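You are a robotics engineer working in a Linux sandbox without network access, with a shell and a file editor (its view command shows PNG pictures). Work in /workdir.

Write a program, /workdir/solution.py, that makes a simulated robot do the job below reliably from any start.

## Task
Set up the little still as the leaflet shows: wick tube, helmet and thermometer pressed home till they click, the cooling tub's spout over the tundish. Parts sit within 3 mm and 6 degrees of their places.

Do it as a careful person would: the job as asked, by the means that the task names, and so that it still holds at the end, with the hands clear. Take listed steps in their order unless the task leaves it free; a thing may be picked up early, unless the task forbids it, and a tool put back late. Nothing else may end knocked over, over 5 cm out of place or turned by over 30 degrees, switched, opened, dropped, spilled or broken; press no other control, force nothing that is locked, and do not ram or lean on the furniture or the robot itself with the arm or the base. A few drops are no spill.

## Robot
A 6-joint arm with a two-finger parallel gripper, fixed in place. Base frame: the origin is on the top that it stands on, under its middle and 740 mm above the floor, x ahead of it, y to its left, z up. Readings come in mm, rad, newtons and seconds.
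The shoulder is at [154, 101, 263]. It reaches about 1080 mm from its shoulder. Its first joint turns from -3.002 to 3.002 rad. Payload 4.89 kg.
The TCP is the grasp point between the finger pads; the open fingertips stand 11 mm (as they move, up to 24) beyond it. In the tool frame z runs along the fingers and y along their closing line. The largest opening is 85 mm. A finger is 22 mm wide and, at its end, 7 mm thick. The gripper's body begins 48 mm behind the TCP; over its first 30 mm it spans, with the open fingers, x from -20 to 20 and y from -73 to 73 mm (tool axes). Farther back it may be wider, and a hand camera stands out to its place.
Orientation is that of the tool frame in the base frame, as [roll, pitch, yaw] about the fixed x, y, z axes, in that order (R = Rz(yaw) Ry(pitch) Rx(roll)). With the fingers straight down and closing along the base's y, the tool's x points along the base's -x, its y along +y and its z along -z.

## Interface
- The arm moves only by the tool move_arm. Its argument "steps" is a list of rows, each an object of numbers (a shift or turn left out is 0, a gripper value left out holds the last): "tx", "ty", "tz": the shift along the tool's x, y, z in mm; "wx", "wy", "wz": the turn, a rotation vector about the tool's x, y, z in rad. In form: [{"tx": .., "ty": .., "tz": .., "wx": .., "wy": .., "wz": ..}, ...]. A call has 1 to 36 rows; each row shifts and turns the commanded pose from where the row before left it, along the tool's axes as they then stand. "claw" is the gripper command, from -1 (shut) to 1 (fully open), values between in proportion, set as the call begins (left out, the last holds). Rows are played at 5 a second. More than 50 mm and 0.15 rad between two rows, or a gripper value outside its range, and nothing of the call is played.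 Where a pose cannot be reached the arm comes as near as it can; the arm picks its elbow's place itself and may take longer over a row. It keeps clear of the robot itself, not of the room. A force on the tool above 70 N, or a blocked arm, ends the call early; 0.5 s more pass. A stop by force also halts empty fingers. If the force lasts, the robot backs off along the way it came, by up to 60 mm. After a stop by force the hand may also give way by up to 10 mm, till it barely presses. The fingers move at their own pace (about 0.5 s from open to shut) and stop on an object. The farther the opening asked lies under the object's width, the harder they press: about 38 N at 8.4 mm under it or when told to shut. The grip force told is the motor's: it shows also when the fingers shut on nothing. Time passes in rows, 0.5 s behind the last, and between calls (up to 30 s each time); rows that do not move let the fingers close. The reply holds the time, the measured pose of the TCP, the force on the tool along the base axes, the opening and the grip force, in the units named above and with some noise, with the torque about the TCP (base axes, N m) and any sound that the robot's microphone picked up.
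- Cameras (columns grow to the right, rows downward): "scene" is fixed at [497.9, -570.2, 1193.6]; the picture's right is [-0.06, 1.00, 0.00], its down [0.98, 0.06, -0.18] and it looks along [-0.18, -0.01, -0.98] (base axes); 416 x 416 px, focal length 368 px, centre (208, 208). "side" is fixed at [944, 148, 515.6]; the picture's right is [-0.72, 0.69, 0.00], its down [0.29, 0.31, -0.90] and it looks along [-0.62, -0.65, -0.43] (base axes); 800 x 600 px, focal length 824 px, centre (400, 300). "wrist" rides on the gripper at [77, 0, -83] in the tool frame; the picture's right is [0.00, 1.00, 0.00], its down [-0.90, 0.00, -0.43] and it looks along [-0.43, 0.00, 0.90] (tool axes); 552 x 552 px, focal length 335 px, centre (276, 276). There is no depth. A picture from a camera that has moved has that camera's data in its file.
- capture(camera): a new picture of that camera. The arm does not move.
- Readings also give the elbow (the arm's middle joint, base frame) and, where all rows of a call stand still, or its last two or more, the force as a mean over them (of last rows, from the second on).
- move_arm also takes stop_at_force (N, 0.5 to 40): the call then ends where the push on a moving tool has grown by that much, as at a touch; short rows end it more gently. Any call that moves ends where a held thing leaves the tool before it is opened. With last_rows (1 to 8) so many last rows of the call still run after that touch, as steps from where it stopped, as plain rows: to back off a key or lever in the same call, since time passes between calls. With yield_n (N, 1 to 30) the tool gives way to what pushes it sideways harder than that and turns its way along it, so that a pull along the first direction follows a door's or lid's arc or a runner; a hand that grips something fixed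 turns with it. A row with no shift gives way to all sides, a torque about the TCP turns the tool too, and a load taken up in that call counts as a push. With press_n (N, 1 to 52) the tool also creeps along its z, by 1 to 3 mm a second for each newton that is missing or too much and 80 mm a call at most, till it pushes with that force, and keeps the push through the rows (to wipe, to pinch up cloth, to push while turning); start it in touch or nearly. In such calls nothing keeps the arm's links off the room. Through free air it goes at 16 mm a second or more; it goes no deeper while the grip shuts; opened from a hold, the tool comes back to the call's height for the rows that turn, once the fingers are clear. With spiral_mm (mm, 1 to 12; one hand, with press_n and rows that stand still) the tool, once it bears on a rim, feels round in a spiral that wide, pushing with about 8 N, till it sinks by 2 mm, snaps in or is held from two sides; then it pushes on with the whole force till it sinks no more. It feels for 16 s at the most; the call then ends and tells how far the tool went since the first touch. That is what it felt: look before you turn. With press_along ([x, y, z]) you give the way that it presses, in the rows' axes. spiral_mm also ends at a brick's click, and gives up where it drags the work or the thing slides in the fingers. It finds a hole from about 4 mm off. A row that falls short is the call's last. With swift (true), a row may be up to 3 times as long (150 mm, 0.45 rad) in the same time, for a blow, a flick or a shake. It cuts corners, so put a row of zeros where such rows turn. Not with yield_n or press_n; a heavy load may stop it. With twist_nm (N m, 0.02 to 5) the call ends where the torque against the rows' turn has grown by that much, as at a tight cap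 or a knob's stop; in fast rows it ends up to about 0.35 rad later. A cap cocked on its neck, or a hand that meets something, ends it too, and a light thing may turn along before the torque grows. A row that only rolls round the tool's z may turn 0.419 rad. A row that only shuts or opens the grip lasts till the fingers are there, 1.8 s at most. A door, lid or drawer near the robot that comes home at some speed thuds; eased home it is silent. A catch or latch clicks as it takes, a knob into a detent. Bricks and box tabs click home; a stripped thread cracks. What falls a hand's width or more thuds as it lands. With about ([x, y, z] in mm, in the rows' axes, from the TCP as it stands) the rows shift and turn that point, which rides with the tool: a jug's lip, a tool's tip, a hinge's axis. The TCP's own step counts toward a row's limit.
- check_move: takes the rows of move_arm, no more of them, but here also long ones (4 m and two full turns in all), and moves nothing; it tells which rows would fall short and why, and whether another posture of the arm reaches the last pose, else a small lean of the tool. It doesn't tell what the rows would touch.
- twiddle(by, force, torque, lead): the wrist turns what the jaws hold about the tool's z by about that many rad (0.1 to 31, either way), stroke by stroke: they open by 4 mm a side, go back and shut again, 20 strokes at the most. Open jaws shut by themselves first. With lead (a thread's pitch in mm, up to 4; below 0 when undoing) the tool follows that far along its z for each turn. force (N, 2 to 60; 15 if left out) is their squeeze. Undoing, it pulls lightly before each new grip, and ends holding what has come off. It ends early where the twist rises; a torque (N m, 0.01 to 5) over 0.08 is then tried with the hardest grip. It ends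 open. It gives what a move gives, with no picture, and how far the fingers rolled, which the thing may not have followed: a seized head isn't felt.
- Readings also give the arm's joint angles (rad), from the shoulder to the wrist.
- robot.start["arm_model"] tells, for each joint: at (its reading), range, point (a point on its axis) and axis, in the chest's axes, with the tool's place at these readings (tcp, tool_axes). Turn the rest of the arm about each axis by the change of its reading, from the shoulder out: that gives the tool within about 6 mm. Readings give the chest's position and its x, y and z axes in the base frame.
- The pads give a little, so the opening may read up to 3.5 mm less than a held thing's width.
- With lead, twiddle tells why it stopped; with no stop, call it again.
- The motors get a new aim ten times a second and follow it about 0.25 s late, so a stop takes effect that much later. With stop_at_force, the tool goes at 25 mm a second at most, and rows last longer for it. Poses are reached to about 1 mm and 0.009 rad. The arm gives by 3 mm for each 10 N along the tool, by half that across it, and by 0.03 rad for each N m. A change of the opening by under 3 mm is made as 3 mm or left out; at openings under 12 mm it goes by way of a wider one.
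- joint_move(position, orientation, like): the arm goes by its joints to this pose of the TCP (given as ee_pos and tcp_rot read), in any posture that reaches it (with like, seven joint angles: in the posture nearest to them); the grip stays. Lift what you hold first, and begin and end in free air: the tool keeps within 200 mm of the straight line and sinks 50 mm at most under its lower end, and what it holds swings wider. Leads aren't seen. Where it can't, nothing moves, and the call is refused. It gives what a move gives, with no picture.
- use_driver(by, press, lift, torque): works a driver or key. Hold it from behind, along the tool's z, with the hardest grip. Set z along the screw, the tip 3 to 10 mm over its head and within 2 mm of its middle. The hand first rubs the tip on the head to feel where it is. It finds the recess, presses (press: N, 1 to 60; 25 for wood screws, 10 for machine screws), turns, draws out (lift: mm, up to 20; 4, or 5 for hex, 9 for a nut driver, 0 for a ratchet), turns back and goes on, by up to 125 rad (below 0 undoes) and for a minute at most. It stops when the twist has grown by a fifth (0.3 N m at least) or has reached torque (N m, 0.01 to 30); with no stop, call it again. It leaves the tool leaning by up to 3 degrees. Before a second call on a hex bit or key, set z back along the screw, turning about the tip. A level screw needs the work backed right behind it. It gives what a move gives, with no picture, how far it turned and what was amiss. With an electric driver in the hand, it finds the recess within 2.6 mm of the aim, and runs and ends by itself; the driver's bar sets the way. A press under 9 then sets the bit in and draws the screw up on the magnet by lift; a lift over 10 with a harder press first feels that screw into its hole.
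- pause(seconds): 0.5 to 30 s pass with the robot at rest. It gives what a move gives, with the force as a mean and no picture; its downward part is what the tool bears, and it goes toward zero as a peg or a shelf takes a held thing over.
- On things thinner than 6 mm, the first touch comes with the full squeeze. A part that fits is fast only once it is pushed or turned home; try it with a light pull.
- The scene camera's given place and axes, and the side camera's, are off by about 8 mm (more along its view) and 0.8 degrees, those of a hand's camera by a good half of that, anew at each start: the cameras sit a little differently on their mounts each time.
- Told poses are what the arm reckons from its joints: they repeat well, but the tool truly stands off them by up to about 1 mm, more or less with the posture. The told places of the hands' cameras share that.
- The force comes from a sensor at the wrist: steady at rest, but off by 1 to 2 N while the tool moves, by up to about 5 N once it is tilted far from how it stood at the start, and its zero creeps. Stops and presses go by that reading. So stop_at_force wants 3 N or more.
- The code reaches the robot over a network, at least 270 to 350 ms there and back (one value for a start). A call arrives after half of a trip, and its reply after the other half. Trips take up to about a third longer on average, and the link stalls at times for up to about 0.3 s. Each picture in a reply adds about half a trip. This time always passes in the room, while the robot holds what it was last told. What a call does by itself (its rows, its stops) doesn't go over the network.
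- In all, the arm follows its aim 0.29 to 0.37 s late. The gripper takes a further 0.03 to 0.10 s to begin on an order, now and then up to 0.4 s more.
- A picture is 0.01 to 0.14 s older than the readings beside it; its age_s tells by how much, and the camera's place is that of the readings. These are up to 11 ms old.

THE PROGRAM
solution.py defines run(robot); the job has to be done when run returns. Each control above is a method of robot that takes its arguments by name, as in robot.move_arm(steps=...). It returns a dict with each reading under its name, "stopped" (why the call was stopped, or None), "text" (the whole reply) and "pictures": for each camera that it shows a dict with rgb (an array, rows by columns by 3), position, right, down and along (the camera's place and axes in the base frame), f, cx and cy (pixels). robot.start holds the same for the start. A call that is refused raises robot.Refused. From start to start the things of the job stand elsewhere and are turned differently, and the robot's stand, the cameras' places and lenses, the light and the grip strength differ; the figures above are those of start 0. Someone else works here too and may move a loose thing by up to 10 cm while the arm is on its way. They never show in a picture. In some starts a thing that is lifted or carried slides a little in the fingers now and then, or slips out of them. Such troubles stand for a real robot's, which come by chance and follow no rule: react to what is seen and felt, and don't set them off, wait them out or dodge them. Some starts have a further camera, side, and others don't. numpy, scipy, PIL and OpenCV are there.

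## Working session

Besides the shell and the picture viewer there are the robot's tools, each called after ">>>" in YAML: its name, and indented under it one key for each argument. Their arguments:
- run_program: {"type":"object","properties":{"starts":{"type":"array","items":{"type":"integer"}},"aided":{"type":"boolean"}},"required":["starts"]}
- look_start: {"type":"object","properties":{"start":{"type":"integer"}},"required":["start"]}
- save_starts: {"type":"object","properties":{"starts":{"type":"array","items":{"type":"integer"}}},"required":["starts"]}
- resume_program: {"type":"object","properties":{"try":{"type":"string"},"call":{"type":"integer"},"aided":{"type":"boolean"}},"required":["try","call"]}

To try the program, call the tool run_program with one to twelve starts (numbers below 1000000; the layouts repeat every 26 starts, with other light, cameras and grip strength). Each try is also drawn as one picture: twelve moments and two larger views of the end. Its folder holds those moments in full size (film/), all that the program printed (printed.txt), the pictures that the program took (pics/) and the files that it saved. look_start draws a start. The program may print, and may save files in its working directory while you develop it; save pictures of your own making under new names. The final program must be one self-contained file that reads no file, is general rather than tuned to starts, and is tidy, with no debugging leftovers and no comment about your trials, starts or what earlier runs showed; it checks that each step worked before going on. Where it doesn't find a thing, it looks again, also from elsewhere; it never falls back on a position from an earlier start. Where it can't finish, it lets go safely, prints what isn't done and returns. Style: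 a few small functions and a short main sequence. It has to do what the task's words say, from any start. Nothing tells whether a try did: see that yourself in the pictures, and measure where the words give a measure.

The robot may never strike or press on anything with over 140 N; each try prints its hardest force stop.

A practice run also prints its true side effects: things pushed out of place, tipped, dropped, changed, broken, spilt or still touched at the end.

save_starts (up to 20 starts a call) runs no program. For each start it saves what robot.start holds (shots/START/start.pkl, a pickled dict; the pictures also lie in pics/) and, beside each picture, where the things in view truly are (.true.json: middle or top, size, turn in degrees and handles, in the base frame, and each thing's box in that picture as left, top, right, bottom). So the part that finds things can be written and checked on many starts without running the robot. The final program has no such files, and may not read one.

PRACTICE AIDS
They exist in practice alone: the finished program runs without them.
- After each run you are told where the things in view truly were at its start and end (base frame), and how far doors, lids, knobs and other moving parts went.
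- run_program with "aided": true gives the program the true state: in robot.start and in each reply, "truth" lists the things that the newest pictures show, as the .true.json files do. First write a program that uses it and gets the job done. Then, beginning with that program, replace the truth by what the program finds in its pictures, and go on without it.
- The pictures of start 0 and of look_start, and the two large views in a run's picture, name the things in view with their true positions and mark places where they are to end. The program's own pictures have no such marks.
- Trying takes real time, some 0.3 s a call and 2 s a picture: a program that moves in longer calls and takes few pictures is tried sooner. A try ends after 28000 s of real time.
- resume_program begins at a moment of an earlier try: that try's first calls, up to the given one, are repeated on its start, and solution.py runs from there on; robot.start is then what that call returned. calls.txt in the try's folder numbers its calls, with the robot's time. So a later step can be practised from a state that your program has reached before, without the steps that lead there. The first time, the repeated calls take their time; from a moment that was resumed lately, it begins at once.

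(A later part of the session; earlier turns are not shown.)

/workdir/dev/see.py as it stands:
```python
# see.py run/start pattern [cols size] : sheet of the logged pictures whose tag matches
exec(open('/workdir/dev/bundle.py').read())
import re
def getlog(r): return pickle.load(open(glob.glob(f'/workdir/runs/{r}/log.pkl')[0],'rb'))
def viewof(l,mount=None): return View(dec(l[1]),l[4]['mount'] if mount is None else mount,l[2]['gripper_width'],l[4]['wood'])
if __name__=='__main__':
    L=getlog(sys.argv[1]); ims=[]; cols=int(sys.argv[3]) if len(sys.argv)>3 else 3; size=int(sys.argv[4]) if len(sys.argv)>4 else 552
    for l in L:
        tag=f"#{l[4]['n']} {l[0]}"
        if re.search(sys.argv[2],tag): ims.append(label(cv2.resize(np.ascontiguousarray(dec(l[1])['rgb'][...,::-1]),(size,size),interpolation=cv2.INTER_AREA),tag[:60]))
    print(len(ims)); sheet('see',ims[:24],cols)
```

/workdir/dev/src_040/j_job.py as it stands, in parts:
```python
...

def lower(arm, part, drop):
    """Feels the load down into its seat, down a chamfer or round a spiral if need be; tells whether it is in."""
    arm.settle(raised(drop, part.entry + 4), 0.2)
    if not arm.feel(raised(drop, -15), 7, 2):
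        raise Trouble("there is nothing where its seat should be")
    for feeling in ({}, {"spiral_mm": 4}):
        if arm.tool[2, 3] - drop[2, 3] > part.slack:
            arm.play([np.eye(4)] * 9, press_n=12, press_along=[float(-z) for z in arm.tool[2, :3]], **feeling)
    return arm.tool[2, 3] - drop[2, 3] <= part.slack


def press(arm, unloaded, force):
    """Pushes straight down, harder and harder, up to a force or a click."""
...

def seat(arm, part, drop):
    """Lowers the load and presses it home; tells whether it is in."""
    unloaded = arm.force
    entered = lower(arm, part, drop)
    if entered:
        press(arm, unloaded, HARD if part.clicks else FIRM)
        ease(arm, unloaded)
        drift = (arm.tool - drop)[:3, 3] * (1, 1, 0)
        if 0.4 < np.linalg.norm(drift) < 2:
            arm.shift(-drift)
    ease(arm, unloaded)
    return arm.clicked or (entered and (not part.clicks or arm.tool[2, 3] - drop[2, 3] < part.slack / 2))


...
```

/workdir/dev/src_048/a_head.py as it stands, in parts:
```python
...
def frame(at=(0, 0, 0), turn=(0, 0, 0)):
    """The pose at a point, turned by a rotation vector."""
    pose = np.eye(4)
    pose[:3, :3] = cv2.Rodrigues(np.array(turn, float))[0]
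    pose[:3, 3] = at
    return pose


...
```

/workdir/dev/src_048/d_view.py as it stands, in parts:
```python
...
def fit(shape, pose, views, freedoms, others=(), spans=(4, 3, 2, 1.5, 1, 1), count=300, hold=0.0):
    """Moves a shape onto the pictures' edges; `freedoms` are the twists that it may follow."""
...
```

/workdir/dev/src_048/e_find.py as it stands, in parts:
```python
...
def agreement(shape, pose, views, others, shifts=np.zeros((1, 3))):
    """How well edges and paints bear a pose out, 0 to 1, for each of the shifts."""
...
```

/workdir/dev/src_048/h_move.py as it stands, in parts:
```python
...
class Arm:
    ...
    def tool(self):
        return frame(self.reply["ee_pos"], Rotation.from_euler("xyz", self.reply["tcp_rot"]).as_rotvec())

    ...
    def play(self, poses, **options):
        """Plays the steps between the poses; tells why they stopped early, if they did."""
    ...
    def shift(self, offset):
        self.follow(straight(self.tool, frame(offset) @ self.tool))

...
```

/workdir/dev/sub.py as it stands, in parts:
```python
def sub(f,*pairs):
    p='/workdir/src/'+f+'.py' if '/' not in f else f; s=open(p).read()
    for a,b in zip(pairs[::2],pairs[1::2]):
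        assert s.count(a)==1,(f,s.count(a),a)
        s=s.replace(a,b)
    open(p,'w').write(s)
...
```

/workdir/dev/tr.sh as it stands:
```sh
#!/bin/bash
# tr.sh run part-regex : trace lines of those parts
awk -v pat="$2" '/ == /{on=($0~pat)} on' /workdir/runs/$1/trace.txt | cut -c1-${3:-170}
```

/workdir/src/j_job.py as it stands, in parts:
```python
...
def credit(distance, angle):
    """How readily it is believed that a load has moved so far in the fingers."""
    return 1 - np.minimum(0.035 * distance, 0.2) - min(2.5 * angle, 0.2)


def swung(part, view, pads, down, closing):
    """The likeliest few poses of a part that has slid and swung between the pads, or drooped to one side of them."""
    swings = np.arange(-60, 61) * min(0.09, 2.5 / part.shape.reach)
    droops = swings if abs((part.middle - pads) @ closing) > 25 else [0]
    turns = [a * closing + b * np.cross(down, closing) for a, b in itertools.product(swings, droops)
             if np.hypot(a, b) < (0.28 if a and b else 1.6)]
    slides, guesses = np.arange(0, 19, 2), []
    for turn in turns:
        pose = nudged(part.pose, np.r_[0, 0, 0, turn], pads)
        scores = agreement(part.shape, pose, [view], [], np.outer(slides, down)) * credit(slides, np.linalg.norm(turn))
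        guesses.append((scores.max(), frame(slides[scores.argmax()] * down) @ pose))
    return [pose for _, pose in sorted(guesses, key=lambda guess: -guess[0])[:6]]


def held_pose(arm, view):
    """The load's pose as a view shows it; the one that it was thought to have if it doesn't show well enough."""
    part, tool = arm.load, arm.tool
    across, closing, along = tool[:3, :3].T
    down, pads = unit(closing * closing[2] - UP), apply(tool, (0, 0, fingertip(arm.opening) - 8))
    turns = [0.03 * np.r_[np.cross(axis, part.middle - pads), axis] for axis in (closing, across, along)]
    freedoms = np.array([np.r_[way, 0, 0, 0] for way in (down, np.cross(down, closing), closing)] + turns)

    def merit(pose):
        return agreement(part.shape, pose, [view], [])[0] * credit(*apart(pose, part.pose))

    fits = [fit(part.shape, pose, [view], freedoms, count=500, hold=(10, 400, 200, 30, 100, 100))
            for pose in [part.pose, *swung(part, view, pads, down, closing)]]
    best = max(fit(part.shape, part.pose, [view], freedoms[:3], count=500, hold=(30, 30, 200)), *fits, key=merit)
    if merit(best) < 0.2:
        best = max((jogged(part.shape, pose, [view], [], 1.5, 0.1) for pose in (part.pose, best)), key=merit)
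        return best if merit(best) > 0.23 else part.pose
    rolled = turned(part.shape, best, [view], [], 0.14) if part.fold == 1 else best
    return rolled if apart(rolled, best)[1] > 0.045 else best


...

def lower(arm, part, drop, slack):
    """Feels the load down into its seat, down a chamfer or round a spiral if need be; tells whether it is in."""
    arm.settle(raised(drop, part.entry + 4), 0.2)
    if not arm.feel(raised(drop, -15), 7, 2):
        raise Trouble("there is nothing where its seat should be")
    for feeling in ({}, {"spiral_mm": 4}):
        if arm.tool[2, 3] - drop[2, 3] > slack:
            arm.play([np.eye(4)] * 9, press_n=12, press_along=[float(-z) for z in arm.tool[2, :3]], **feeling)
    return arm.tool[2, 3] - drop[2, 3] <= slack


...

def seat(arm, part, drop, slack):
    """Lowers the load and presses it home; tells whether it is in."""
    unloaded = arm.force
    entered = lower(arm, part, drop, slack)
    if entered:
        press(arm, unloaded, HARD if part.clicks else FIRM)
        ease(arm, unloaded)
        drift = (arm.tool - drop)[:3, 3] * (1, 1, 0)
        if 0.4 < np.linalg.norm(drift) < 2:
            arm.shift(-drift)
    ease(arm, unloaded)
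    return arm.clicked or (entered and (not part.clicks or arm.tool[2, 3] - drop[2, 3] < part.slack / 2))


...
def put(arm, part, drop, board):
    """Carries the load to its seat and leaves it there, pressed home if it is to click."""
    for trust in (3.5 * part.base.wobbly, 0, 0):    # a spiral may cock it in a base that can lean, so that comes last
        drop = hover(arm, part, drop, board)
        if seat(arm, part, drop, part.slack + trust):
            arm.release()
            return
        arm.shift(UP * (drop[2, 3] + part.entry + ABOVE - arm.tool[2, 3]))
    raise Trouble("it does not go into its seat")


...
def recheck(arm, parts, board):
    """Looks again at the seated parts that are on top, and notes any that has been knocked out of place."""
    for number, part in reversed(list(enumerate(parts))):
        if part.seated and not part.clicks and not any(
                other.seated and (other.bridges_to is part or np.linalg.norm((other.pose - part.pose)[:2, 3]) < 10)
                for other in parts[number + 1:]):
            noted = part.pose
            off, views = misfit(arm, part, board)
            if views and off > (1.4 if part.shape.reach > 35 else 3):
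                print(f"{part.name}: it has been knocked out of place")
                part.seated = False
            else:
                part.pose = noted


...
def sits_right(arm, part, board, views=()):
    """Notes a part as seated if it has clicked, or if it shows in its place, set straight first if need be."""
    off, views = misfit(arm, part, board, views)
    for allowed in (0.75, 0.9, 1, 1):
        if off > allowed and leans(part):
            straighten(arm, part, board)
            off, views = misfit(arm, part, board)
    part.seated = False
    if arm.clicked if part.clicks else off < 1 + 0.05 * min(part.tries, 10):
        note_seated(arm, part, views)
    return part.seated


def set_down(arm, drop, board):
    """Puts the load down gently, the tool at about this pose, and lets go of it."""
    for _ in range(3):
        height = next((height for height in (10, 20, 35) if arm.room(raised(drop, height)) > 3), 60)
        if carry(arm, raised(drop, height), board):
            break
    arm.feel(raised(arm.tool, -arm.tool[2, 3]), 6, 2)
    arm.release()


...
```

```bash
cd /workdir && export OMP_NUM_THREADS=1 OPENBLAS_NUM_THREADS=1; dev/tr.sh 048_start5000 thermometer 200 | head -40; python dev/see.py 048_start4002 '^#(549|554|562|563|585) ' 3 552; ls runs/048_start5000; tail -30 runs/048_start5000/printed.txt | cut -c1-200 | tail -3
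```

```text
#578 == thermometer 1481.4 try 0 err [ 0.7 -1.1  0.7] tilt 48.2/47
#578   plan_move cost 8.4 w 28 lift 29 lean 18/30 at [ 202.  -440.7   31.4]
#584   locate 0.54 moved [ 0.1 -0.   0. ] err [ 0.8 -1.1  0.7] tilt 48.2/47
#590   locate 0.67 moved [ 0.5  0.3 -0.1] err [ 1.1 -0.9  0.4] tilt 49.1/47
#596   locate 0.54 moved [ 1.  -0.4  0. ] err [ 2.1 -0.3  0.4] tilt 49.1/47
#597   take width 28.0 F [-0.1 -0.8  0.5]
#604   carry True calls 7 50s 23s
#605   held_pose 0.18->0.37 d 5.0 a 10.6 err [ 0.8 -0.6 -3.5] tilt 11.2/3
#605   sighted swan neck [-0.2 -0.1] + [0. 0.]
#607   carry True calls 2 3s
#608   held_pose 0.19->0.27 d 1.9 a 0.7 err [ 0.2 -0.4 -2. ] tilt 0.7/8
#608   sighted swan neck [-0.1 -0.3] + [0.3 0.1]
#613   lower True [-0.5 -0.5  6.5] F [0.2 0.5 3. ]
#627   press clicked False sank [  0.2   0.1 -17.4] calls 14 F [-3.   0.9 31. ]
#635   seat True [ -0.2   0.4 -10. ] F [ 0.  -0.9  5.2]
#651    MOVE thermometer:follow<shift<press<push_home<move_home [] wrist_force: [5.4, -0.7, 23.1] | gripper_width: 0.0 | heard: snap
#651   press clicked True sank [ 2.  -0.1 -9.5] calls 9 F [ 5.   0.  22.1]
#658   push_home 
#661   misfit thermometer 1.61 score 0.65 crown [2.6 0.2 0.7] err [-0.  -1.3  0.8] tilt 6.4/7
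#661   sighted thermometer [0. 0.] + [ 0.2 -0. ]
#661 PRINT thermometer: in place
#666   misfit tundish 0.43 score 0.71 crown [-0.5 -1.2  0.7] err [ 1.3 -0.2  0.3] tilt 1.7/2
#666   recheck 
#672   misfit swan neck 0.12 score 0.69 crown [ 0.1 -0.3 -0.2] err [ 0.3 -1.7  1. ] tilt 0.3/0 yaw -0.4
#672   sighted swan neck [0. 0.] + [-0. -0.]
#673 END 1691.2 469.747488844
5
calls.txt
film
film.png
log.pkl
pics
poses.pkl
printed.txt
solution.py
trace.txt
```

View /workdir/view/see.png

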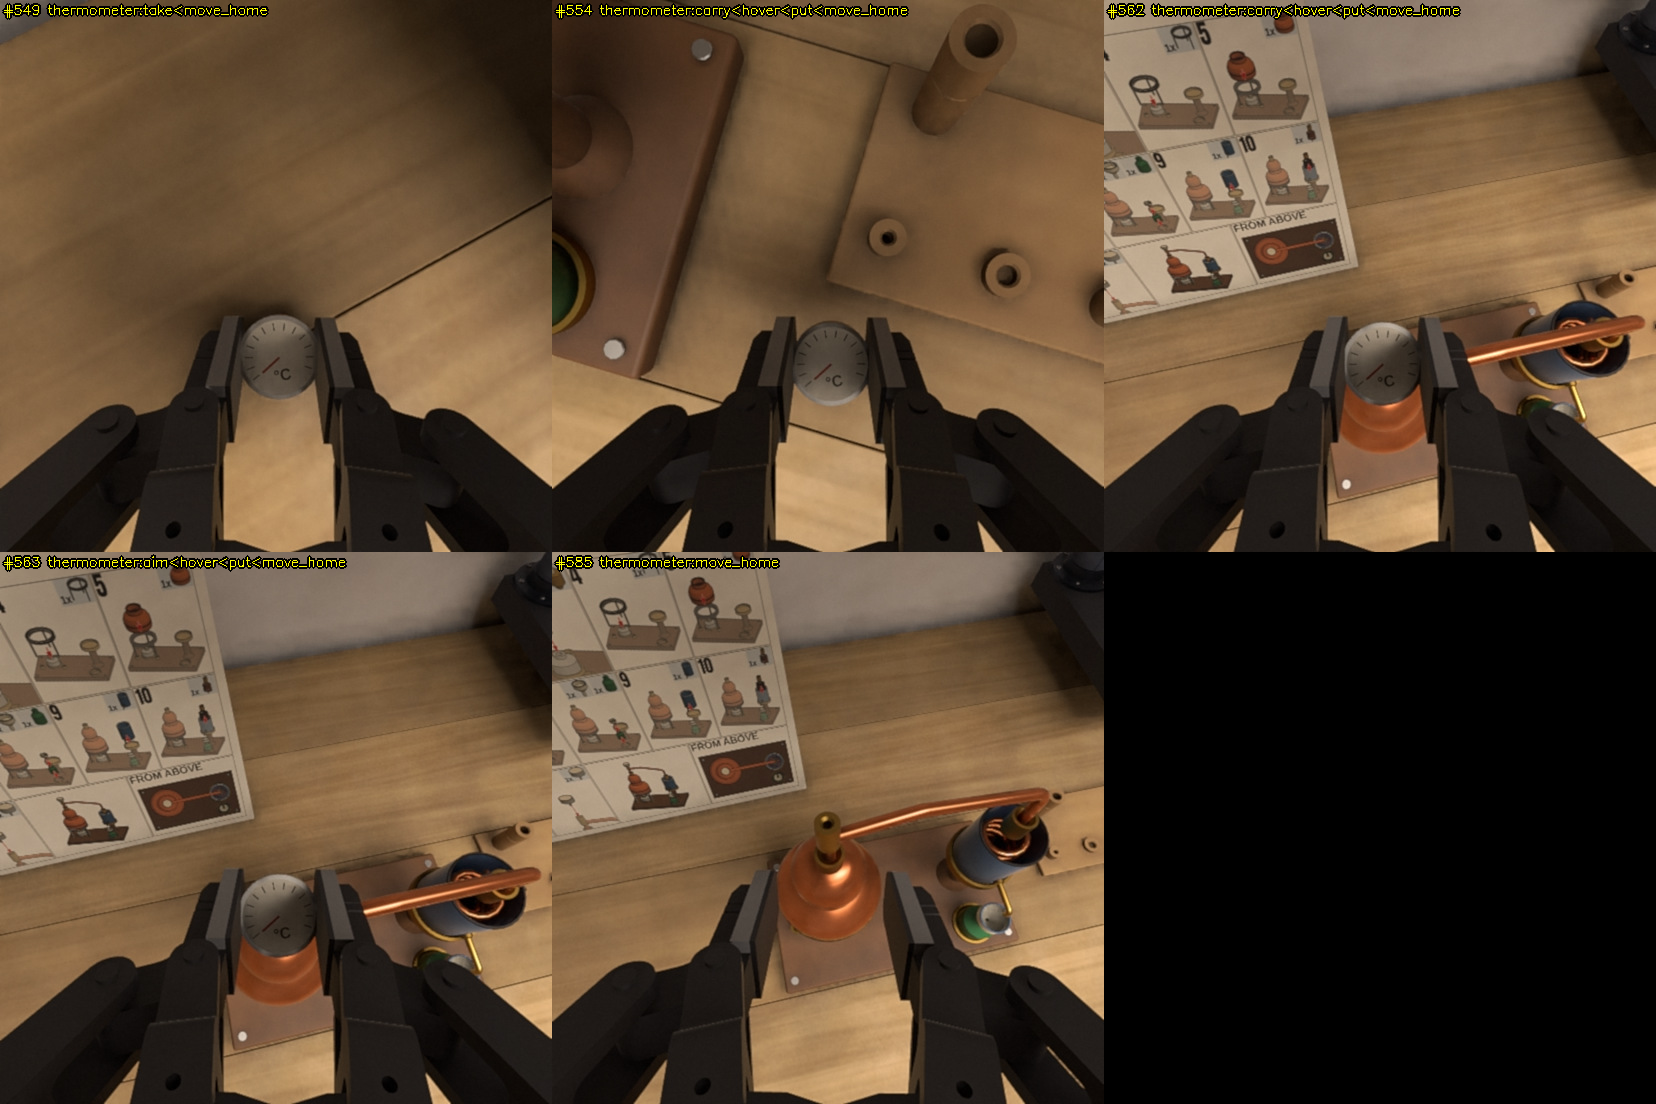

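```bash
cd /workdir && for f in runs/0{39,40,42,44,48}_start*/trace.txt; do r=$(basename $(dirname $f)); awk -v r=$r '/== thermometer/{on=1} on && /held_pose/{print r, $0}' $f; done | sed -E 's/ +/ /g' | cut -c1-150; sed -n '/^def agreement/,/^def [a-z]*(/p' src/d_view.py; sed -n '/^def fit/,/^def [a-z]*(/p' src/d_view.py; sed -n '/^def jogged/,/^def [a-z]*(/p' src/e_find.py
```

```text
039_start181 #661 held_pose 0.80->0.82 d 0.2 a 0.0 err [-0.9 0.1 -0.4] tilt 0.8/1
039_start182 #539 held_pose 0.59->0.68 d 0.2 a 0.0 err [-1. 1.2 -0.2] tilt 0.6/1
039_start183 #543 held_pose 0.39->0.49 d 0.4 a 0.0 err [-2.3 0.8 0. ] tilt 0.3/1
039_start184 #515 held_pose 0.71->0.77 d 0.0 a 0.2 err [-0.1 0.8 0.1] tilt 0.6/1
039_start185 #570 held_pose 0.43->0.71 d 0.6 a 0.0 err [0.1 0.8 0.2] tilt 0.6/1
039_start186 #589 held_pose 0.68->0.72 d 0.2 a 0.6 err [ 0.7 -0.9 0.8] tilt 0.8/2
039_start187 #543 held_pose 0.59->0.62 d 0.2 a 0.0 err [ 0.6 -0.1 0. ] tilt 0.7/1
039_start189 #630 held_pose 0.55->0.60 d 0.3 a 0.2 err [ 0.2 -1.3 0.3] tilt 0.2/0
039_start190 #589 held_pose 0.77->0.84 d 0.3 a 0.0 err [-0.7 0. 0.9] tilt 0.2/1
040_start188 #556 held_pose 0.33->0.42 d 0.4 a 0.0 err [ 1.4 0.2 -0.4] tilt 0.6/0
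040_start191 #698 held_pose 0.63->0.67 d 0.3 a 0.6 err [1.7 1.9 0.1] tilt 0.5/0
040_start192 #606 held_pose 0.54->0.60 d 0.3 a 0.0 err [-0. -1.1 -0.3] tilt 0.6/0
040_start193 #566 held_pose 0.55->0.68 d 0.3 a 0.0 err [-0.1 1. -0. ] tilt 0.3/1
040_start194 #598 held_pose 0.44->0.47 d 0.3 a 0.0 err [ 0.7 0.7 -0.4] tilt 0.5/1
040_start195 #862 held_pose 0.37->0.41 d 0.2 a 0.0 err [-1. 1.2 0.2] tilt 0.5/1
040_start196 #671 held_pose 0.35->0.71 d 0.8 a 0.0 err [ 0.1 -0.2 0.5] tilt 0.5/1
040_start197 #537 held_pose 0.72->0.75 d 0.3 a 0.6 err [ 1.1 -0. 0.1] tilt 0.8/1
040_start198 #520 held_pose 0.41->0.41 d 0.1 a 0.0 err [-0.3 0.2 0.1] tilt 0.5/0
040_start199 #642 held_pose 0.31->0.57 d 0.6 a 0.0 err [ 0.3 -0.9 0.4] tilt 0.6/1
040_start200 #531 held_pose 0.72->0.75 d 0.1 a 0.0 err [-0.9 -0.4 0.4] tilt 0.5/1
040_start201 #532 held_pose 0.62->0.71 d 0.3 a 0.0 err [-0.6 1.1 0.1] tilt 0.4/1
042_start2000 #573 held_pose 0.59->0.72 d 0.5 a 0.0 err [-1.1 0.8 -0.6] tilt 0.3/0
042_start2002 #526 held_pose 0.45->0.76 d 0.9 a 0.3 err [ 0.7 -0.9 0.3] tilt 1.2/1
042_start2003 #665 held_pose 0.70->0.79 d 0.3 a 0.0 err [ 0.5 -0.1 0.2] tilt 0.3/1
042_start2004 #524 held_pose 0.57->0.60 d 0.2 a 0.0 err [-0.8 -1.5 -0.4] tilt 0.1/0
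042_start2005 #733 held_pose 0.58->0.69 d 0.4 a 0.0 err [ 0.7 -0.1 0.2] tilt 0.4/0
042_start2006 #572 held_pose 0.47->0.56 d 0.6 a 0.0 err [-0. 0.4 2.8] tilt 0.3/1
042_start2007 #560 held_pose 0.50->0.58 d 0.3 a 0.0 err [ 0.1 -0.3 -0.5] tilt 0.5/0
042_start2008 #535 held_pose 0.33->0.42 d 0.4 a 0.0 err [-0.1 0.6 -0.4] tilt 0.3/0
042_start2009 #536 held_pose (transit) 0.00->0.61 d 3.6 a 0.5 err [-1.1 0.5 -0.6] tilt 0.1/1
042_start2009 #538 held_pose (transit) 0.01->0.51 d 3.8 a 0.6 err [-1.2 0.3 -0.7] tilt 0.1/1
042_start2009 #540 held_pose 0.01->0.52 d 3.9 a 0.6 err [-0.4 -0. -1. ] tilt 0.1/1
042_start2010 #603 held_pose 0.56->0.63 d 0.4 a 0.0 err [-0. 0.2 0. ] tilt 0.6/2
042_start2011 #638 held_pose 0.67->0.68 d 0.1 a 0.0 err [-0.4 0.1 0.3] tilt 0.6/0
044_start3000 #635 held_pose 0.39->0.56 d 0.4 a 0.0 err [-0.4 -0.7 0.6] tilt 0.4/0
044_start3001 #517 held_pose 0.49->0.75 d 0.5 a 0.0 err [ 1. 0.5 -0.3] tilt 0.2/0
044_start3002 #528 held_pose 0.49->0.50 d 0.1 a 0.0 err [-0.4 0.8 -0.6] tilt 0.3/0
044_start3003 #552 held_pose 0.65->0.86 d 0.4 a 0.0 err [-0.1 -0.6 0. ] tilt 0.1/0
044_start3004 #612 held_pose 0.41->0.44 d 0.2 a 0.0 err [0.3 0.9 0.4] tilt 0.4/1
044_start3005 #586 held_pose 0.31->0.53 d 0.9 a 0.0 err [ 0.2 -0.6 -0.1] tilt 0.6/0
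044_start3006 #538 held_pose 0.54->0.65 d 0.4 a 0.0 err [ 0.3 -0.1 0.6] tilt 0.2/0
044_start3007 #590 held_pose 0.57->0.62 d 0.2 a 0.0 err [ 0.7 -0.6 -0.1] tilt 0.6/1
044_start3008 #543 held_pose 0.63->0.71 d 0.3 a 0.0 err [0. 1. 0.4] tilt 0.5/1
044_start3013 #594 held_pose 0.05->0.59 d 1.5 a 0.3 err [ 0. -0.2 1. ] tilt 0.4/1
044_start3020 #553 held_pose 0.53->0.64 d 0.4 a 0.0 err [ 0.3 0.7 -0.2] tilt 0.6/1
044_start3024 #593 held_pose 0.53->0.53 d 0.1 a 0.0 err [-0.2 -0.3 0.9] tilt 0.6/1
048_start1002 #546 held_pose 0.52->0.53 d 0.1 a 0.1 err [-0.2 0. 0.4] tilt 0.5/1
048_start1021 #615 held_pose 0.37->0.46 d 0.4 a 0.0 err [-0.8 -0.6 0.2] tilt 0.2/0
048_start4002 #554 held_pose (transit) 0.02->0.85 d 9.3 a 60.3 err [2.3 0.2 1. ] tilt 21.8/4
048_start4002 #563 held_pose 0.41->0.78 d 0.8 a 0.0 err [ 2.4 -0.7 -0.7] tilt 0.3/18
048_start4007 #568 held_pose 0.38->0.63 d 0.7 a 0.0 err [-1.5 -0.3 0. ] tilt 0.3/0
048_start5000 #605 held_pose 0.18->0.37 d 5.0 a 10.6 err [ 0.8 -0.6 -3.5] tilt 11.2/3
048_start5000 #608 held_pose 0.19->0.27 d 1.9 a 0.7 err [ 0.2 -0.4 -2. ] tilt 0.7/8
048_start5001 #570 held_pose 0.59->0.70 d 0.3 a 0.0 err [-0.6 0.6 0.9] tilt 0.1/0
048_start5002 #669 held_pose 0.64->0.66 d 0.2 a 0.0 err [-0.3 0.8 -0.3] tilt 0.3/0
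048_start5003 #548 held_pose 0.42->0.83 d 1.0 a 0.0 err [ 0.7 1.2 -1. ] tilt 0.5/1
048_start5004 #527 held_pose 0.39->0.41 d 0.1 a 0.1 err [-0.3 0.4 -0.1] tilt 0.5/0
048_start5005 #675 held_pose 0.61->0.67 d 0.2 a 0.0 err [-0.6 -0.1 0.3] tilt 0.6/1
048_start5006 #597 held_pose 0.27->0.47 d 0.5 a 0.0 err [ 0.5 0.4 -0.1] tilt 0.2/0
048_start5007 #540 held_pose 0.70->0.78 d 0.3 a 0.6 err [-0.6 -0.2 0.2] tilt 0.8/0
def fit(shape, pose, views, freedoms, others=(), spans=(4, 3, 2, 1.5, 1, 1), count=300, hold=0.0):
    """Moves a shape onto the pictures' edges; `freedoms` are the twists that it may follow."""
    gone = np.zeros(len(freedoms))
    for span in spans:
        about, pairs = apply(pose, shape.middle), edge_pairs(shape, pose, views, others, count, span)
        if not pairs:
            break

        def misses(step):
            move = nudged(np.eye(4), step @ freedoms, about)
            return np.concatenate([np.sum((view.project(apply(move, points)) - targets) * normals, axis=1)
                                   for view, points, normals, targets, _ in pairs])

        step = robust_step(misses, np.concatenate([pair[4] for pair in pairs]), span / 2, np.asarray(hold), gone)
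        pose, gone = nudged(pose, step @ freedoms, about), gone + step
    return pose


def jogged(shape, pose, views, others, vigour=1.0, twirl=2.0):
    """The best of many fits from jogged poses: a thing may lean on another, and a coil fits in many false ways."""
    def merit(trial):
        return agreement(shape, trial, views, others)[0] + 0.02 * min(underside(shape, trial) + 1, 0)

    chance, best = np.random.default_rng(0), merit(pose) + 0.05
    for size in np.linspace(vigour, 0.3, int(80 * vigour)):
        twist = size * chance.normal(size=6) * np.repeat((2, 5 / shape.reach), 3)
        trial = nudged(pose @ spin(chance.choice((0, twirl)) * chance.normal()), twist, apply(pose, shape.middle))
        spans = np.geomspace(max(4, 3 * size), 1, 5 + int(size))
        trial = fit(shape, trial, views, TWISTS, others, spans, 250, (3, 3, 10, 1, 1, 1))
        score = merit(trial)
        if score > best:
            pose, best = trial, score
    return pose


def collides(shape, pose, things):
```

```bash
cd /workdir && for f in runs/0{39,40,42,44,48}_start*/trace.txt; do r=$(basename $(dirname $f)); awk -v r=$r '/ == /{p=$3} /held_pose/{n=split($NF,a,"/"); if ($0 ~ /tilt/) { for(i=1;i<=NF;i++) if($i=="tilt") split($(i+1),a,"/"); d=a[1]-a[2]; if (d<0) d=-d; for(i=1;i<=NF;i++) if($i=="a") ang=$(i+1); if (d>4 || ang>5) print r, p, $0}}' $f; done | sed -E 's/ +/ /g' | cut -c1-150 | sort -k2,2 -s; sed -n '/^def agreement/,/^def /p' src/*.py | head -40
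```

```text
042_start2005 swan #689 held_pose 0.55->0.56 d 0.0 a 0.0 err [0.1 2.4 0.1] tilt 0.0/7 yaw -0.1
048_start4002 thermometer #554 held_pose (transit) 0.02->0.85 d 9.3 a 60.3 err [2.3 0.2 1. ] tilt 21.8/4
048_start4002 thermometer #563 held_pose 0.41->0.78 d 0.8 a 0.0 err [ 2.4 -0.7 -0.7] tilt 0.3/18
048_start5000 thermometer #605 held_pose 0.18->0.37 d 5.0 a 10.6 err [ 0.8 -0.6 -3.5] tilt 11.2/3
048_start5000 thermometer #608 held_pose 0.19->0.27 d 1.9 a 0.7 err [ 0.2 -0.4 -2. ] tilt 0.7/8
040_start195 trivet #469 held_pose (transit) 0.05->0.52 d 24.1 a 16.4 err [-0.6 0.2 -0.2] tilt 16.6/17
042_start2005 tub #486 held_pose (transit) 0.03->0.63 d 21.2 a 18.2 err [ 0.1 -0.6 -0.5] tilt 0.1/0 yaw 0.5
048_start5002 tub #529 held_pose 0.31->0.36 d 2.4 a 5.5 err [0.6 0.1 3.4] tilt 2.5/0 yaw 2.2
040_start195 wick #424 held_pose (transit) 0.16->0.51 d 3.1 a 20.0 err [-1.5 0.2 -0.9] tilt 35.5/37
040_start199 wick #143 held_pose (transit) 0.14->0.65 d 2.6 a 68.6 err [ 0.9 -2.1 -1.1] tilt 69.2/69
040_start199 wick #191 held_pose (transit) 0.13->0.60 d 2.5 a 10.7 err [-0.4 -1.8 -0.2] tilt 0.9/2
042_start2011 wick #102 held_pose (transit) 0.18->0.50 d 3.6 a 11.0 err [-1.2 1.1 2.1] tilt 0.8/1
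039_start189 worm #536 held_pose (transit) 0.12->0.54 d 2.5 a 5.1 err [-0.8 -0.2 0.2] tilt 4.4/5
039_start189 worm #540 held_pose (transit) 0.12->0.47 d 2.8 a 15.4 err [-0.1 -0.2 0.3] tilt 0.4/0
042_start2003 worm #505 held_pose (transit) 0.18->0.39 d 2.7 a 7.8 err [ 0.5 -0.4 1.2] tilt 0.1/0
042_start2003 worm #509 held_pose (transit) 0.12->0.34 d 1.8 a 13.1 err [ 0.2 -0.1 0. ] tilt 48.0/48
048_start1021 worm #514 held_pose 0.31->0.32 d 0.2 a 0.1 err [1. 0.3 0.5] tilt 0.2/5
048_start4007 worm #473 held_pose (transit) 0.08->0.45 d 2.7 a 14.3 err [-1.4 -0.5 0.7] tilt 12.7/13
048_start5000 worm #500 held_pose (transit) 0.18->0.37 d 3.4 a 16.7 err [ 0.9 -0.3 -5.2] tilt 5.2/5
def agreement(shape, pose, views, others, shifts=np.zeros((1, 3))):
    """How well edges and paints bear a pose out, 0 to 1, for each of the shifts."""
    edges, paints = [np.zeros((len(shifts), 12))], [np.zeros((len(shifts), 4))]
    for view in views:
        points, normals = view.outline(shape, pose, others, 120)
        if len(points):
            edges.append(edge_match(view.soft_edges, view.project(points + shifts[:, None]), normals))
        points, expected = view.patches(shape, pose, others, 100)
        if len(points):
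            shown = lenient(sample(view.paints, view.project(points + shifts[:, None])))
            paints.append(shown[:, np.arange(len(points)), expected])
    return np.hstack(edges).mean(axis=1) * (0.3 + 0.7 * np.sqrt(np.hstack(paints).mean(axis=1)))


def calibrate(shape, pose, mount, views, spans):
```

```bash
cd /workdir && cat dev/spy.py | head -80; grep -n "" runs/042_start2006/calls.txt | sed -n '570,590p' | cut -c1-260
```

```text
import pickle,time,sys,traceback
np.set_printoptions(precision=1,suppress=True,linewidth=200,legacy='1.25')
LOG=[]; TXT=open('trace.txt','w'); S=None; STOP=None
def say(*a): print(f'#{S.n}',*a,file=TXT,flush=True)
def stack():
    f=sys._getframe(2); out=[]; part=''
    while f:
        n=f.f_code.co_name
        if n in ('install','study','search','misfit','take_stock','sits_right') and not part: part=f.f_locals['part'].name
        if n not in ('look','wrapped','run','<module>','play','<genexpr>','assemble','go') and f.f_globals is globals(): out.append(n)
        f=f.f_back
    return part+':'+'<'.join(o for o in out if o!='install')
class Spy:
    def __init__(s,r): s.r=r; s.start=r.start; s.Refused=r.Refused; s.truth={t['name'].split()[-1]:t for t in r.start.get('truth',[])}; s.last=r.start; s.n=0; s.arm=None
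    def move_arm(s,**k):
        s.n+=1; s.last=r=s.r.move_arm(**k)
        if (r['stopped'] and ('as was asked' not in r['stopped'] or 'carry' in stack())) or 'press_n' in k or 'heard' in r['text']: say('   MOVE',stack(),[a for a in k if a not in('steps','press_along')],' | '.join(l.split(';')[0] for l in r['text'].split('\n') if not l.startswith(('chest','joint','elbow','tcp_rot','time','ee_pos','torque','grip_f','mean'))))
        return r
    def capture(s,**k):
        s.n+=1; c=s.r.capture(**k)
        for t in c.get('truth',[]):
            n=t['name'].split()[-1]; o=s.truth.get(n); s.truth[n]=t
            if o and np.linalg.norm(np.subtract(o['centre'],t['centre']))>3 and not (s.cur and tn(s.cur)==n and not stack().count('take')): say('   TRUTH MOVED',n,o['centre'],t['centre'],t['tilt'])
        for p in c['pictures'].values():
            p=dict(p); p['rgb']=cv2.imencode('.jpg',p['rgb'],[1,93,cv2.IMWRITE_JPEG_SAMPLING_FACTOR,cv2.IMWRITE_JPEG_SAMPLING_FACTOR_444])[1]
            a=s.arm; LOG.append((stack(),p,{k:v for k,v in s.last.items() if k!='pictures'},c.get('truth'),dict(n=s.n,mount=a.mount,wood=a.wood,load=a.load and a.load.name,seated=[t.name for t in a.things if t.seated],poses={t.name:t.pose for t in a.things})))
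        return c
    cur=None
def tn(p): return {'wick tube':'tube','swan neck':'pipe','base board':'board'}.get(p.name,p.name)
def terr(p):
    t=S.truth.get(tn(p))
    if t is None or p.pose is None: return 'none' if p.pose is None else f'{p.middle} tilt {np.degrees(tilt_of(p.pose)):.0f}'
    h=apply(p.pose,p.shape.hull); c=p.middle if p.name not in('worm',) else p.middle
    y=''
    if p.fold!=ROUND and t['tilt']<10: y=f" yaw {np.degrees(wrap(heading(p.pose[:3,0])-np.radians(t['yaw']-90*(p.name=='tub')),2*np.pi/p.fold)):.1f}"
    return f"err {c-t['centre']} tilt {np.degrees(tilt_of(p.pose)):.1f}/{t['tilt']}{y}"
def hook(name,after,before=None):
    f=globals()[name]
    def wrapped(*a,**k):
        b=before(*a) if before else None; t0=time.process_time()
        try: r=f(*a,**k)
        except Trouble as e: say(' ',name,'TROUBLE',e); raise
        try: m=after(r,b,*a) if not (name=='plan_move' and sys._getframe(1).f_code.co_name=='plan_regrip') else None
        except Exception as e: m=f'HOOK {e!r}'
        if m is not None: say(' ',name,m,*([f'{time.process_time()-t0:.0f}s'] if time.process_time()-t0>8 else []))
        return r
    globals()[name]=wrapped
class Quit(BaseException): pass
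def _inst(arm,part,*a):
    S.cur=part; say('==',part.name,S.last['time'],'try',part.tries,terr(part))
    if STOP==part.name: raise Quit
def _fe(r,b,arm,board,rack,leaf,wall,parts):
    for p in parts: say('    ',p.name,terr(p))
    t=S.truth.get('leaflet'); return f"mount {arm.mount[:3,3]} board {board.pose[:2,3]} leaflet {leaf.pose[:2,3]} {t and t['centre']} rack {rack.pose is not None and (inverse(board.pose)@rack.pose)[:3,3]}"
_init=Arm.__init__
def _i(s,*a): _init(s,*a); S.arm=s
Arm.__init__=_i
hook('install',lambda *a:None,_inst); hook('find_everything',_fe)
hook('find_board',lambda v,b,arm,board,sc:f"{agreement(board.shape,board.pose,[v],[])[0]:.2f} {board.pose[:2,3]}")
hook('combed',lambda r,b,*a:f"{r[0]:.2f}")
hook('calibrate_on',lambda r,b,arm,board,V,o:f"{agreement(board.shape,board.pose,V,[])[0]:.2f} {arm.mount[:3,3]} {np.degrees(turn_between(np.eye(4),arm.mount))}")
hook('survey',lambda V,b,*a:len(V))
hook('identify',lambda r,b,parts,views,*a:None if not b else f"found {[(p.name,round(agreement(p.shape,p.pose,best_views(views,p.middle),S.arm.others(p))[0],2)) for p in b if p.pose is not None]} missing {[p.name for p in parts if p.pose is None]}",lambda parts,*a:[p for p in parts if p.pose is None])
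hook('locate',lambda r,b,p,v,o,*a:f"{agreement(p.shape,p.pose,v[-1:],o)[0]:.2f} moved {p.pose[:3,3]-b[:3,3]} {terr(p)}",lambda p,*a:p.pose)
hook('plan_move',lambda r,b,p,*a:'None' if r is None else f"cost {r.cost:.1f} w {r.width} lift {r.lift} lean {np.degrees(np.pi-tilt_of(r.pick)):.0f}/{np.degrees(np.pi-tilt_of(r.drop)):.0f} at {r.pick[:3,3]}")
hook('plan_regrip',lambda r,b,p,*a:'None' if r is None else f"cost {r.cost:.1f} lean {np.degrees(np.pi-tilt_of(r.pick)):.0f}/{np.degrees(np.pi-tilt_of(r.drop)):.0f} to {r.drop[:3,3]} tilt {np.degrees(tilt_of(r.drop@inverse(r.pick)@p.pose)):.0f}")
hook('plan_clearing',lambda r,b,*a:r and f'{r.part.name} cost {r.cost:.1f} to {r.drop[:3,3]}')
hook('take',lambda r,b,arm,*a:f"width {arm.opening} F {arm.force}")
def _hp(r,b,arm,v):
    p=arm.load; d,a=apart(r,p.pose); tr='carry' in stack()
    if tr and d<2.5 and a<0.05: return None
    return f"{'(transit) '*tr}{agreement(p.shape,p.pose,[v],[])[0]:.2f}->{agreement(p.shape,r,[v],[])[0]:.2f} d {d:.1f} a {np.degrees(a):.1f} {terr(replace(p,pose=r))}"
hook('held_pose',_hp)
hook('carry',lambda r,b,arm,*a:f"{r} calls {S.n-b[0]} {S.last['time']-b[1]:.0f}s",lambda *a:(S.n,S.last['time']))
hook('sighted',lambda r,b,arm,t,m,rad,v,e=np.eye(4):f"{t.name} {e[:2,3]} + {(r.pose-t.pose-e)[:2,3]}")
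hook('lower',lambda r,b,arm,p,drop,*a:f"{r} {(arm.tool-drop)[:3,3]} F {arm.force-b}",lambda arm,*a:arm.force)
hook('press',lambda r,b,arm,u,f:f"clicked {arm.clicked} sank {(arm.tool-b[0])[:3,3]} calls {S.n-b[1]} F {arm.force-u}",lambda arm,u,f:(arm.tool,S.n))
hook('in_dispute',lambda r,b,*a:[p.name for p in r] or None)
570:570 1436.7 s capture
571:571 1438.7 s move_arm
572:572 1439.1 s capture
573:573 1441.1 s move_arm
574:574 1442.6 s move_arm
575:575 1444.0 s move_arm
576:576 1445.4 s move_arm
577:577 1447.6 s move_arm
578:578 1450.2 s move_arm
579:579 1467.4 s move_arm
580:580 1468.8 s move_arm
581:581 1470.3 s move_arm
582:582 1471.8 s move_arm
583:583 1473.2 s move_arm
584:584 1474.6 s move_arm
585:585 1476.0 s move_arm
586:586 1477.5 s move_arm
587:587 1478.9 s move_arm
588:588 1480.3 s move_arm
589:589 1481.8 s move_arm
590:590 1484.0 s move_arm
```

```bash
cd /workdir && dev/tr.sh 042_start2006 thermometer 220; dev/tr.sh 042_start2003 thermometer 220; dev/tr.sh 048_start5003 swan 200 | tail -12; dev/tr.sh 048_start5003 helmet 200 | tail -4
```

```text
#544 == thermometer 1349.8 try 0 err [-0.4 -0.5  0.3] tilt 48.8/48
#544   plan_move cost 5.4 w 28 lift 14 lean 19/30 at [ 386.1 -267.8   29.9]
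#549   locate 1.04 moved [-0.1 -0.1  0. ] err [-0.5 -0.7  0.3] tilt 48.8/48
#555   locate 1.00 moved [0.4 0.5 0.4] err [-0.1 -0.2  0.7] tilt 48.9/48
#561   locate 0.90 moved [-0.6  0.4  0. ] err [-0.7  0.3  0.7] tilt 48.9/48
#562   take width 27.5 F [0.8 0.9 1.6]
#571   carry True calls 9 50s 19s
#572   held_pose 0.47->0.56 d 0.6 a 0.0 err [-0.   0.4  2.8] tilt 0.3/1
#572   sighted swan neck [ 0.1 -0.2] + [0. 0.]
#578    MOVE thermometer:lower<seat<put<move_home ['press_n'] wrist_force: [1.2, 2.3, 10.8] | gripper_width: 27.5
#579    MOVE thermometer:lower<seat<put<move_home ['press_n', 'spiral_mm'] wrist_force: [1.4, 0.0, 10.6] | gripper_width: 27.5 | the tool went since the first touch: [2.0, -0.8, -2.2]
#579   lower True [ 1.3 -1.5  7.7] F [-0.6 -1.7  8.5]
#584    MOVE thermometer:follow<shift<press<seat<put<move_home [] wrist_force: [1.3, 0.2, 22.4] | gripper_width: 27.2 | heard: snap
#584   press clicked True sank [ 0.1 -1.4 -5.1] calls 5 F [-0.7 -1.5 20.3]
#589   seat True [ 1.2 -3.2  2.7] F [ 0.2 -0.5  4.7]
#594   misfit thermometer 2.69 score 0.84 crown [1.  3.  1.2] err [ 0.4 -0.3  1.4] tilt 10.8/6
#594   sighted thermometer [0. 0.] + [ 0.  -0.1]
#594 PRINT thermometer: in place
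#600   misfit tundish 0.25 score 0.71 crown [0.  0.3 0.7] err [-1.1 -0.4  0.3] tilt 0.5/0
#600   recheck 
#605   misfit swan neck 0.59 score 0.69 crown [1.  1.  0.7] err [-1.7 -1.5  0.7] tilt 1.1/0 yaw 0.0
#605   sighted swan neck [0. 0.] + [-0.1  0.2]
#606 END 1522.8 332.354726124
#640 == thermometer 1674.5 try 0 err [ 0.1 -0.8  0. ] tilt 0.0/0
#640   plan_move cost 4.5 w 28 lift 14 lean 30/30 at [ 452.  -482.2   31. ]
#645   locate 0.89 moved [-0.4  0.2  0. ] err [-0.3 -0.6  0. ] tilt 0.0/0
#651   locate 0.83 moved [0.  0.3 0. ] err [-0.2 -0.3  0. ] tilt 0.0/0
#657   locate 0.75 moved [ 0.1 -0.5  0. ] err [-0.1  0.2  0. ] tilt 0.0/1
#658   take width 27.2 F [-0.1 -0.2 -0.4]
#664   carry True calls 6 29s
#665   held_pose 0.70->0.79 d 0.3 a 0.0 err [ 0.5 -0.1  0.2] tilt 0.3/1
#665   sighted swan neck [ 0.2 -0.4] + [-0. -0.]
#671    MOVE thermometer:lower<seat<put<move_home ['press_n'] wrist_force: [-0.3, 0.5, 11.5] | gripper_width: 27.2
#671   lower True [-0.1 -0.3  8.8] F [-0.4  1.1 10.7]
#677    MOVE thermometer:follow<shift<press<seat<put<move_home [] wrist_force: [0.1, -0.4, 20.4] | gripper_width: 27.2 | heard: snap
#677   press clicked True sank [ 0.3  0.3 -7.7] calls 6 F [ 0.   0.2 19.6]
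#681   seat True [ 0.2 -0.1  1.1] F [ 0.3 -0.8  4.9]
#687   misfit thermometer 0.41 score 0.88 crown [0.3 0.5 0.3] err [0.5 0.3 0.3] tilt 1.7/1
#687   sighted thermometer [0. 0.] + [0.1 0. ]
#687 PRINT thermometer: in place
#695   misfit tundish 0.26 score 0.69 crown [ 0.5 -0.6  0.8] err [ 0.8 -0.1  0.3] tilt 0.7/0
#695   recheck 
#699   misfit swan neck 0.27 score 0.59 crown [0.6 0.2 0.1] err [-0.4 -1.8  0.2] tilt 0.7/0 yaw -0.0
#699   sighted swan neck [0. 0.] + [-0.1 -0. ]
#700 END 1812.1 506.381719399
#489   carry False calls 8 43s 10s
#491   carry True calls 2 2s
#492   held_pose 0.49->0.54 d 0.1 a 0.2 err [-1.   4.8 -8.7] tilt 0.1/2 yaw 0.1
#492   sighted helmet [0.7 0.2] + [-0.  0.]
#497   lower True [-0.5  0.4  0.4] F [ 0.  -0.3  0.8]
#503   press clicked False sank [ 0.3 -0.3 -9.8] calls 6 F [-0.2  2.1  9.4]
#505   seat True [-0.2  0.  -9.4] F [0.2 0.9 3.8]
#510   misfit swan neck 1.66 score 0.58 crown [ 0.2 -2.8 -0.5] err [-0.4  3.7  5.7] tilt 4.0/0 yaw 0.1
#518   straighten 
#522   misfit swan neck 0.57 score 0.53 crown [-0.5  1.1 -2.2] err [ 0.4  3.3 -2.3] tilt 2.2/0 yaw -0.3
#522   sighted swan neck [0. 0.] + [-0.   0.1]
#522 PRINT swan neck: in place
#288   seat True [-0.3 -0.1 -4.5] F [ 0.  -2.4  4.7]
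#294   misfit helmet 0.19 score 0.58 crown [ 0.5 -0.2 -0.2] err [ 0.2  2.2 -0.2] tilt 0.1/0
#294   sighted helmet [0. 0.] + [ 0. -0.]
#294 PRINT helmet: in place
```

```bash
cd /workdir && for p in "wick tube" helmet thermometer; do echo $p; grep -h "misfit $p" runs/0{39,40,42,44,48}_start*/trace.txt | sed -E 's/.*score (-?[0-9.]+).*/\1/' | sort -n | head -8 | tr '\n' ' '; echo; done; grep -H "heard: .*pop" runs/0{39,40,42,44,48}_start*/trace.txt | cut -c1-200 | head -20; cat dev/resume.py dev/x4002.py; cat /tmp/x.py; cat dev/build.sh; cat dev/sub.py
```

```text
wick tube
0.56 0.57 0.57 0.57 0.58 0.58 0.58 0.59 
helmet
0.56 0.57 0.58 0.58 0.58 0.58 0.59 0.59 
thermometer
-0.05 -0.03 0.55 0.55 0.57 0.57 0.58 0.59 
runs/048_start4002/trace.txt:#576    MOVE thermometer:follow<shift<press<seat<put<move_home [] wrist_force: [4.7, -0.3, 16.8] | gripper_width: 27.1 | heard: pop

def restore(robot,run_,n):
    L=pickle.load(open(f'/workdir/runs/{run_}/log.pkl','rb')); st=next(l for l in L if l[4]['n']>n)[4]; del L
    board, rack = Thing("base board", board_shape(), top=16, seated=True), Thing("rack", rack_shape(), top=8, holder=True)
    leaflet, wall = Thing("leaflet", leaflet_shape(), motley=True), Thing("wall", wall_shape())
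    parts = still_parts(board)
    arm = Arm(robot, [*parts, board, rack, leaflet, wall, Thing("stand", stand_shape(), pose=np.eye(4))])
    for t in arm.things: t.pose=st['poses'][t.name]
    arm.mount,arm.wood,arm.opening=st['mount'],st['wood'],robot.start['gripper_width']; S.n=n
    if st['load']: arm.load=next(p for p in parts if p.name==st['load']); arm.in_hand=inverse(arm.tool)@arm.load.pose
    return arm,board,parts
def carry_on(run_,n,first,last):
    def go(robot):
        arm,board,parts=restore(robot,run_,n); names=[p.name for p in parts]
        for p in parts[:names.index(first)]: p.seated=True
        assemble(arm,parts[:names.index(last)+1],board)
    return go
def world4002(robot):
    L=pickle.load(open('/workdir/runs/042_start2000/log.pkl','rb')); n=next(l for l in L if l[0].startswith('swan neck:take'))[4]['n']
    first=next(l for l in L if l[0].startswith('burner:'))[4]['poses']; del L
    arm,board,parts=restore(robot,'042_start2000',n-1); S.n=0; arm.load=None
    arm.mount,arm.wood,poses=pickle.load(open('/workdir/dev/state4002.pkl','rb'))
    for t in arm.things: t.pose=poses[t.name]
    places=[apply(first[p.name],p.shape.middle)*(1,1,0) for p in parts]+[board.pose[:3,3]]
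    spots=np.array([a+share*(b-a) for a,b in itertools.permutations(places,2) for share in (0,0.25,0.5)])
    pipe,th=parts[-2:]
    for p in parts[:-2]: p.seated=True
    th.pose=frame((34,-327,0)); pipe.lost_at=np.array([200.,-330,0])
    arm.jaws(WIDE); arm.rise_to(200)
    return arm,board,parts,spots
def fit_pipe(arm,parts,board,spots):
    part=parts[-2]; part.tries=1; part.seated=False
    while not part.seated and part.tries<7:
        study(arm,part,board)
        if part.pose is None or not install(arm,part,board,spots): take_stock(arm,part,parts,board)
        part.tries+=1
    print('pipe',part.seated,part.tries-1); return part.seated
def lay(arm,part,board,yaw,roll):
    part.seated=False; near=[t for t in arm.others(part)]
    goal=frame((430,-270,0))@spin(yaw)@frame(turn=(roll,0,0))@frame((-80,0,0)); goal=raised(goal,-underside(part.shape,goal))
    plan=planner(part,near,arm.awkwardness)(goal[None],0); take(arm,plan); arm.shift(UP*12); set_down(arm,plan.drop,board); part.lose(); arm.shunned=[]
def _run(robot):
    arm,board,parts,spots=world4002(robot); pipe=parts[-2]
    for yaw,roll in ((1.57,0.7),(1.57,-0.7),(None,None)):
        if not fit_pipe(arm,parts,board,spots) or yaw is None: break
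        lay(arm,pipe,board,yaw,roll)
    arm.rise_to(OVER_ALL)
#!/bin/bash
# build.sh [extra files]: concatenates src/*.py (+extras) into solution.py
cd /workdir; cat src/*.py "$@" | python -c "import sys; open('solution.py','w').write(sys.stdin.read().rstrip()+'\n')"; python -m py_compile solution.py && wc -l solution.py
def sub(f,*pairs):
    p='/workdir/src/'+f+'.py' if '/' not in f else f; s=open(p).read()
    for a,b in zip(pairs[::2],pairs[1::2]):
        assert s.count(a)==1,(f,s.count(a),a)
        s=s.replace(a,b)
    open(p,'w').write(s)
def between(f,a,b=None):
    s=open('/workdir/src/'+f+'.py').read(); i=s.index(a); return s[i:s.index(b,i)] if b else s[i:]
```

```bash
cd /workdir && export OMP_NUM_THREADS=1 OPENBLAS_NUM_THREADS=1; sed -n 120,160p src/c_parts.py; python - <<'E'
exec(open('dev/sub.py').read())
sub('j_job',
'''def swung(part, view, pads, down, closing):''',
'''def slid(part, view, down, aside):
    """The likeliest pose of a part that has slid between the pads without turning."""
    shifts = np.array([a * down + b * aside for a, b in itertools.product(range(-6, 13, 2), range(-5, 6))])
    scores = agreement(part.shape, part.pose, [view], [], shifts) * credit(np.linalg.norm(shifts, axis=1), 0)
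    return frame(shifts[scores.argmax()]) @ part.pose


def swung(part, view, pads, down, closing):''',
'''    fits = [fit(part.shape, pose, [view], freedoms, count=500, hold=(10, 400, 200, 30, 100, 100))
            for pose in [part.pose, *swung(part, view, pads, down, closing)]]
    best = max(fit(part.shape, part.pose, [view], freedoms[:3], count=500, hold=(30, 30, 200)), *fits, key=merit)
''',
'''    shifted = [fit(part.shape, pose, [view], freedoms[:3], count=500, hold=(30, 30, 200))
               for pose in (part.pose, slid(part, view, down, np.cross(down, closing)))]
    if part.face_on:
        return max(part.pose, *shifted, key=merit)
    fits = [fit(part.shape, pose, [view], freedoms, count=500, hold=(10, 400, 200, 30, 100, 100))
            for pose in [part.pose, *swung(part, view, pads, down, closing)]]
    best = max(shifted[0], *fits, key=merit)
''',
'''def lower(arm, part, drop, slack):''','''def lower(arm, part, drop):''',
'''        if arm.tool[2, 3] - drop[2, 3] > slack:
            arm.play([np.eye(4)] * 9, press_n=12, press_along=[float(-z) for z in arm.tool[2, :3]], **feeling)
    return arm.tool[2, 3] - drop[2, 3] <= slack
''',
'''        if arm.tool[2, 3] - drop[2, 3] > part.slack:
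            arm.play([np.eye(4)] * 9, press_n=12, press_along=[float(-z) for z in arm.tool[2, :3]], **feeling)
            if feeling and part.base.wobbly:    # the spiral has dragged the base aslant
                arm.shift((drop - arm.tool)[:3, 3] * (0.6, 0.6, 0))
    return arm.tool[2, 3] - drop[2, 3] <= part.slack
''',
'''def seat(arm, part, drop, slack):''','''def seat(arm, part, drop):''',
'''lower(arm, part, drop, slack)
''','''lower(arm, part, drop)
''',
'''    for trust in (3.5 * part.base.wobbly, 0, 0):    # a spiral may cock it in a base that can lean, so that comes last
''','''    for _ in range(3):
''',
'''seat(arm, part, drop, part.slack + trust):''','''seat(arm, part, drop):''',
'''    """Notes a part as seated if it has clicked, or if it shows in its place, set straight first if need be."""''',
'''    """Notes a part as seated if it shows in its place, set straight first if need be, and has clicked if it should."""''',
'''    part.seated = False
    if arm.clicked if''','''    part.seated = False
    if off == np.inf:
        arm.heard = ""      # whatever has clicked, it was not this part
    if arm.clicked if''')
E
```

```text
@dataclass(eq=False)
class Thing:
    """Something on the table; for a part, also how it is held and where it belongs."""
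    name: str
    shape: Shape
    grips: list = ()            # (pose whose y is the closing line, width, drawback)
    base: "Thing" = None        # what it is put on
    seat: tuple = (0, 0, 0)     # where its foot belongs, in the base's frame
    entry: float = 0.0          # how deep it sinks into its seat
    slack: float = 3.0          # if it first bears higher over its seat than this, it is on a rim
    fold: int = ROUND           # in how many turns about its axis it fits
    facing: float = 0.0         # its turn on its base
    bridges_to: "Thing" = None  # what takes its other end
    clicks: bool = False
    wobbly: bool = False        # whether it can lean in its seat
    top: float = 0.0            # the height of its flat top, if parts may lie on it
    holder: bool = False        # whether loose parts may stand in its sockets
    motley: bool = False        # whether it shows in many paints, being printed or glossy
    pose: np.ndarray = None
    lost_at: np.ndarray = None  # where it was last, while its pose is not known
    seated: bool = False
    tries: int = 0

    @property
    def middle(self):
        return apply(self.pose, self.shape.middle)

    @property
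    def foot(self):
        """The spot on the table under its middle."""
        return self.middle * (1, 1, 0)

    @property
    def crown(self):
        """The top of its axis, in its own frame."""
        return UP * (self.shape.middle[2] + self.shape.half[2])

    @property
    def due(self):
        """Whether all that it is to rest on is in place."""
        return all(host.seated for host in (self.base, self.bridges_to) if host)
```

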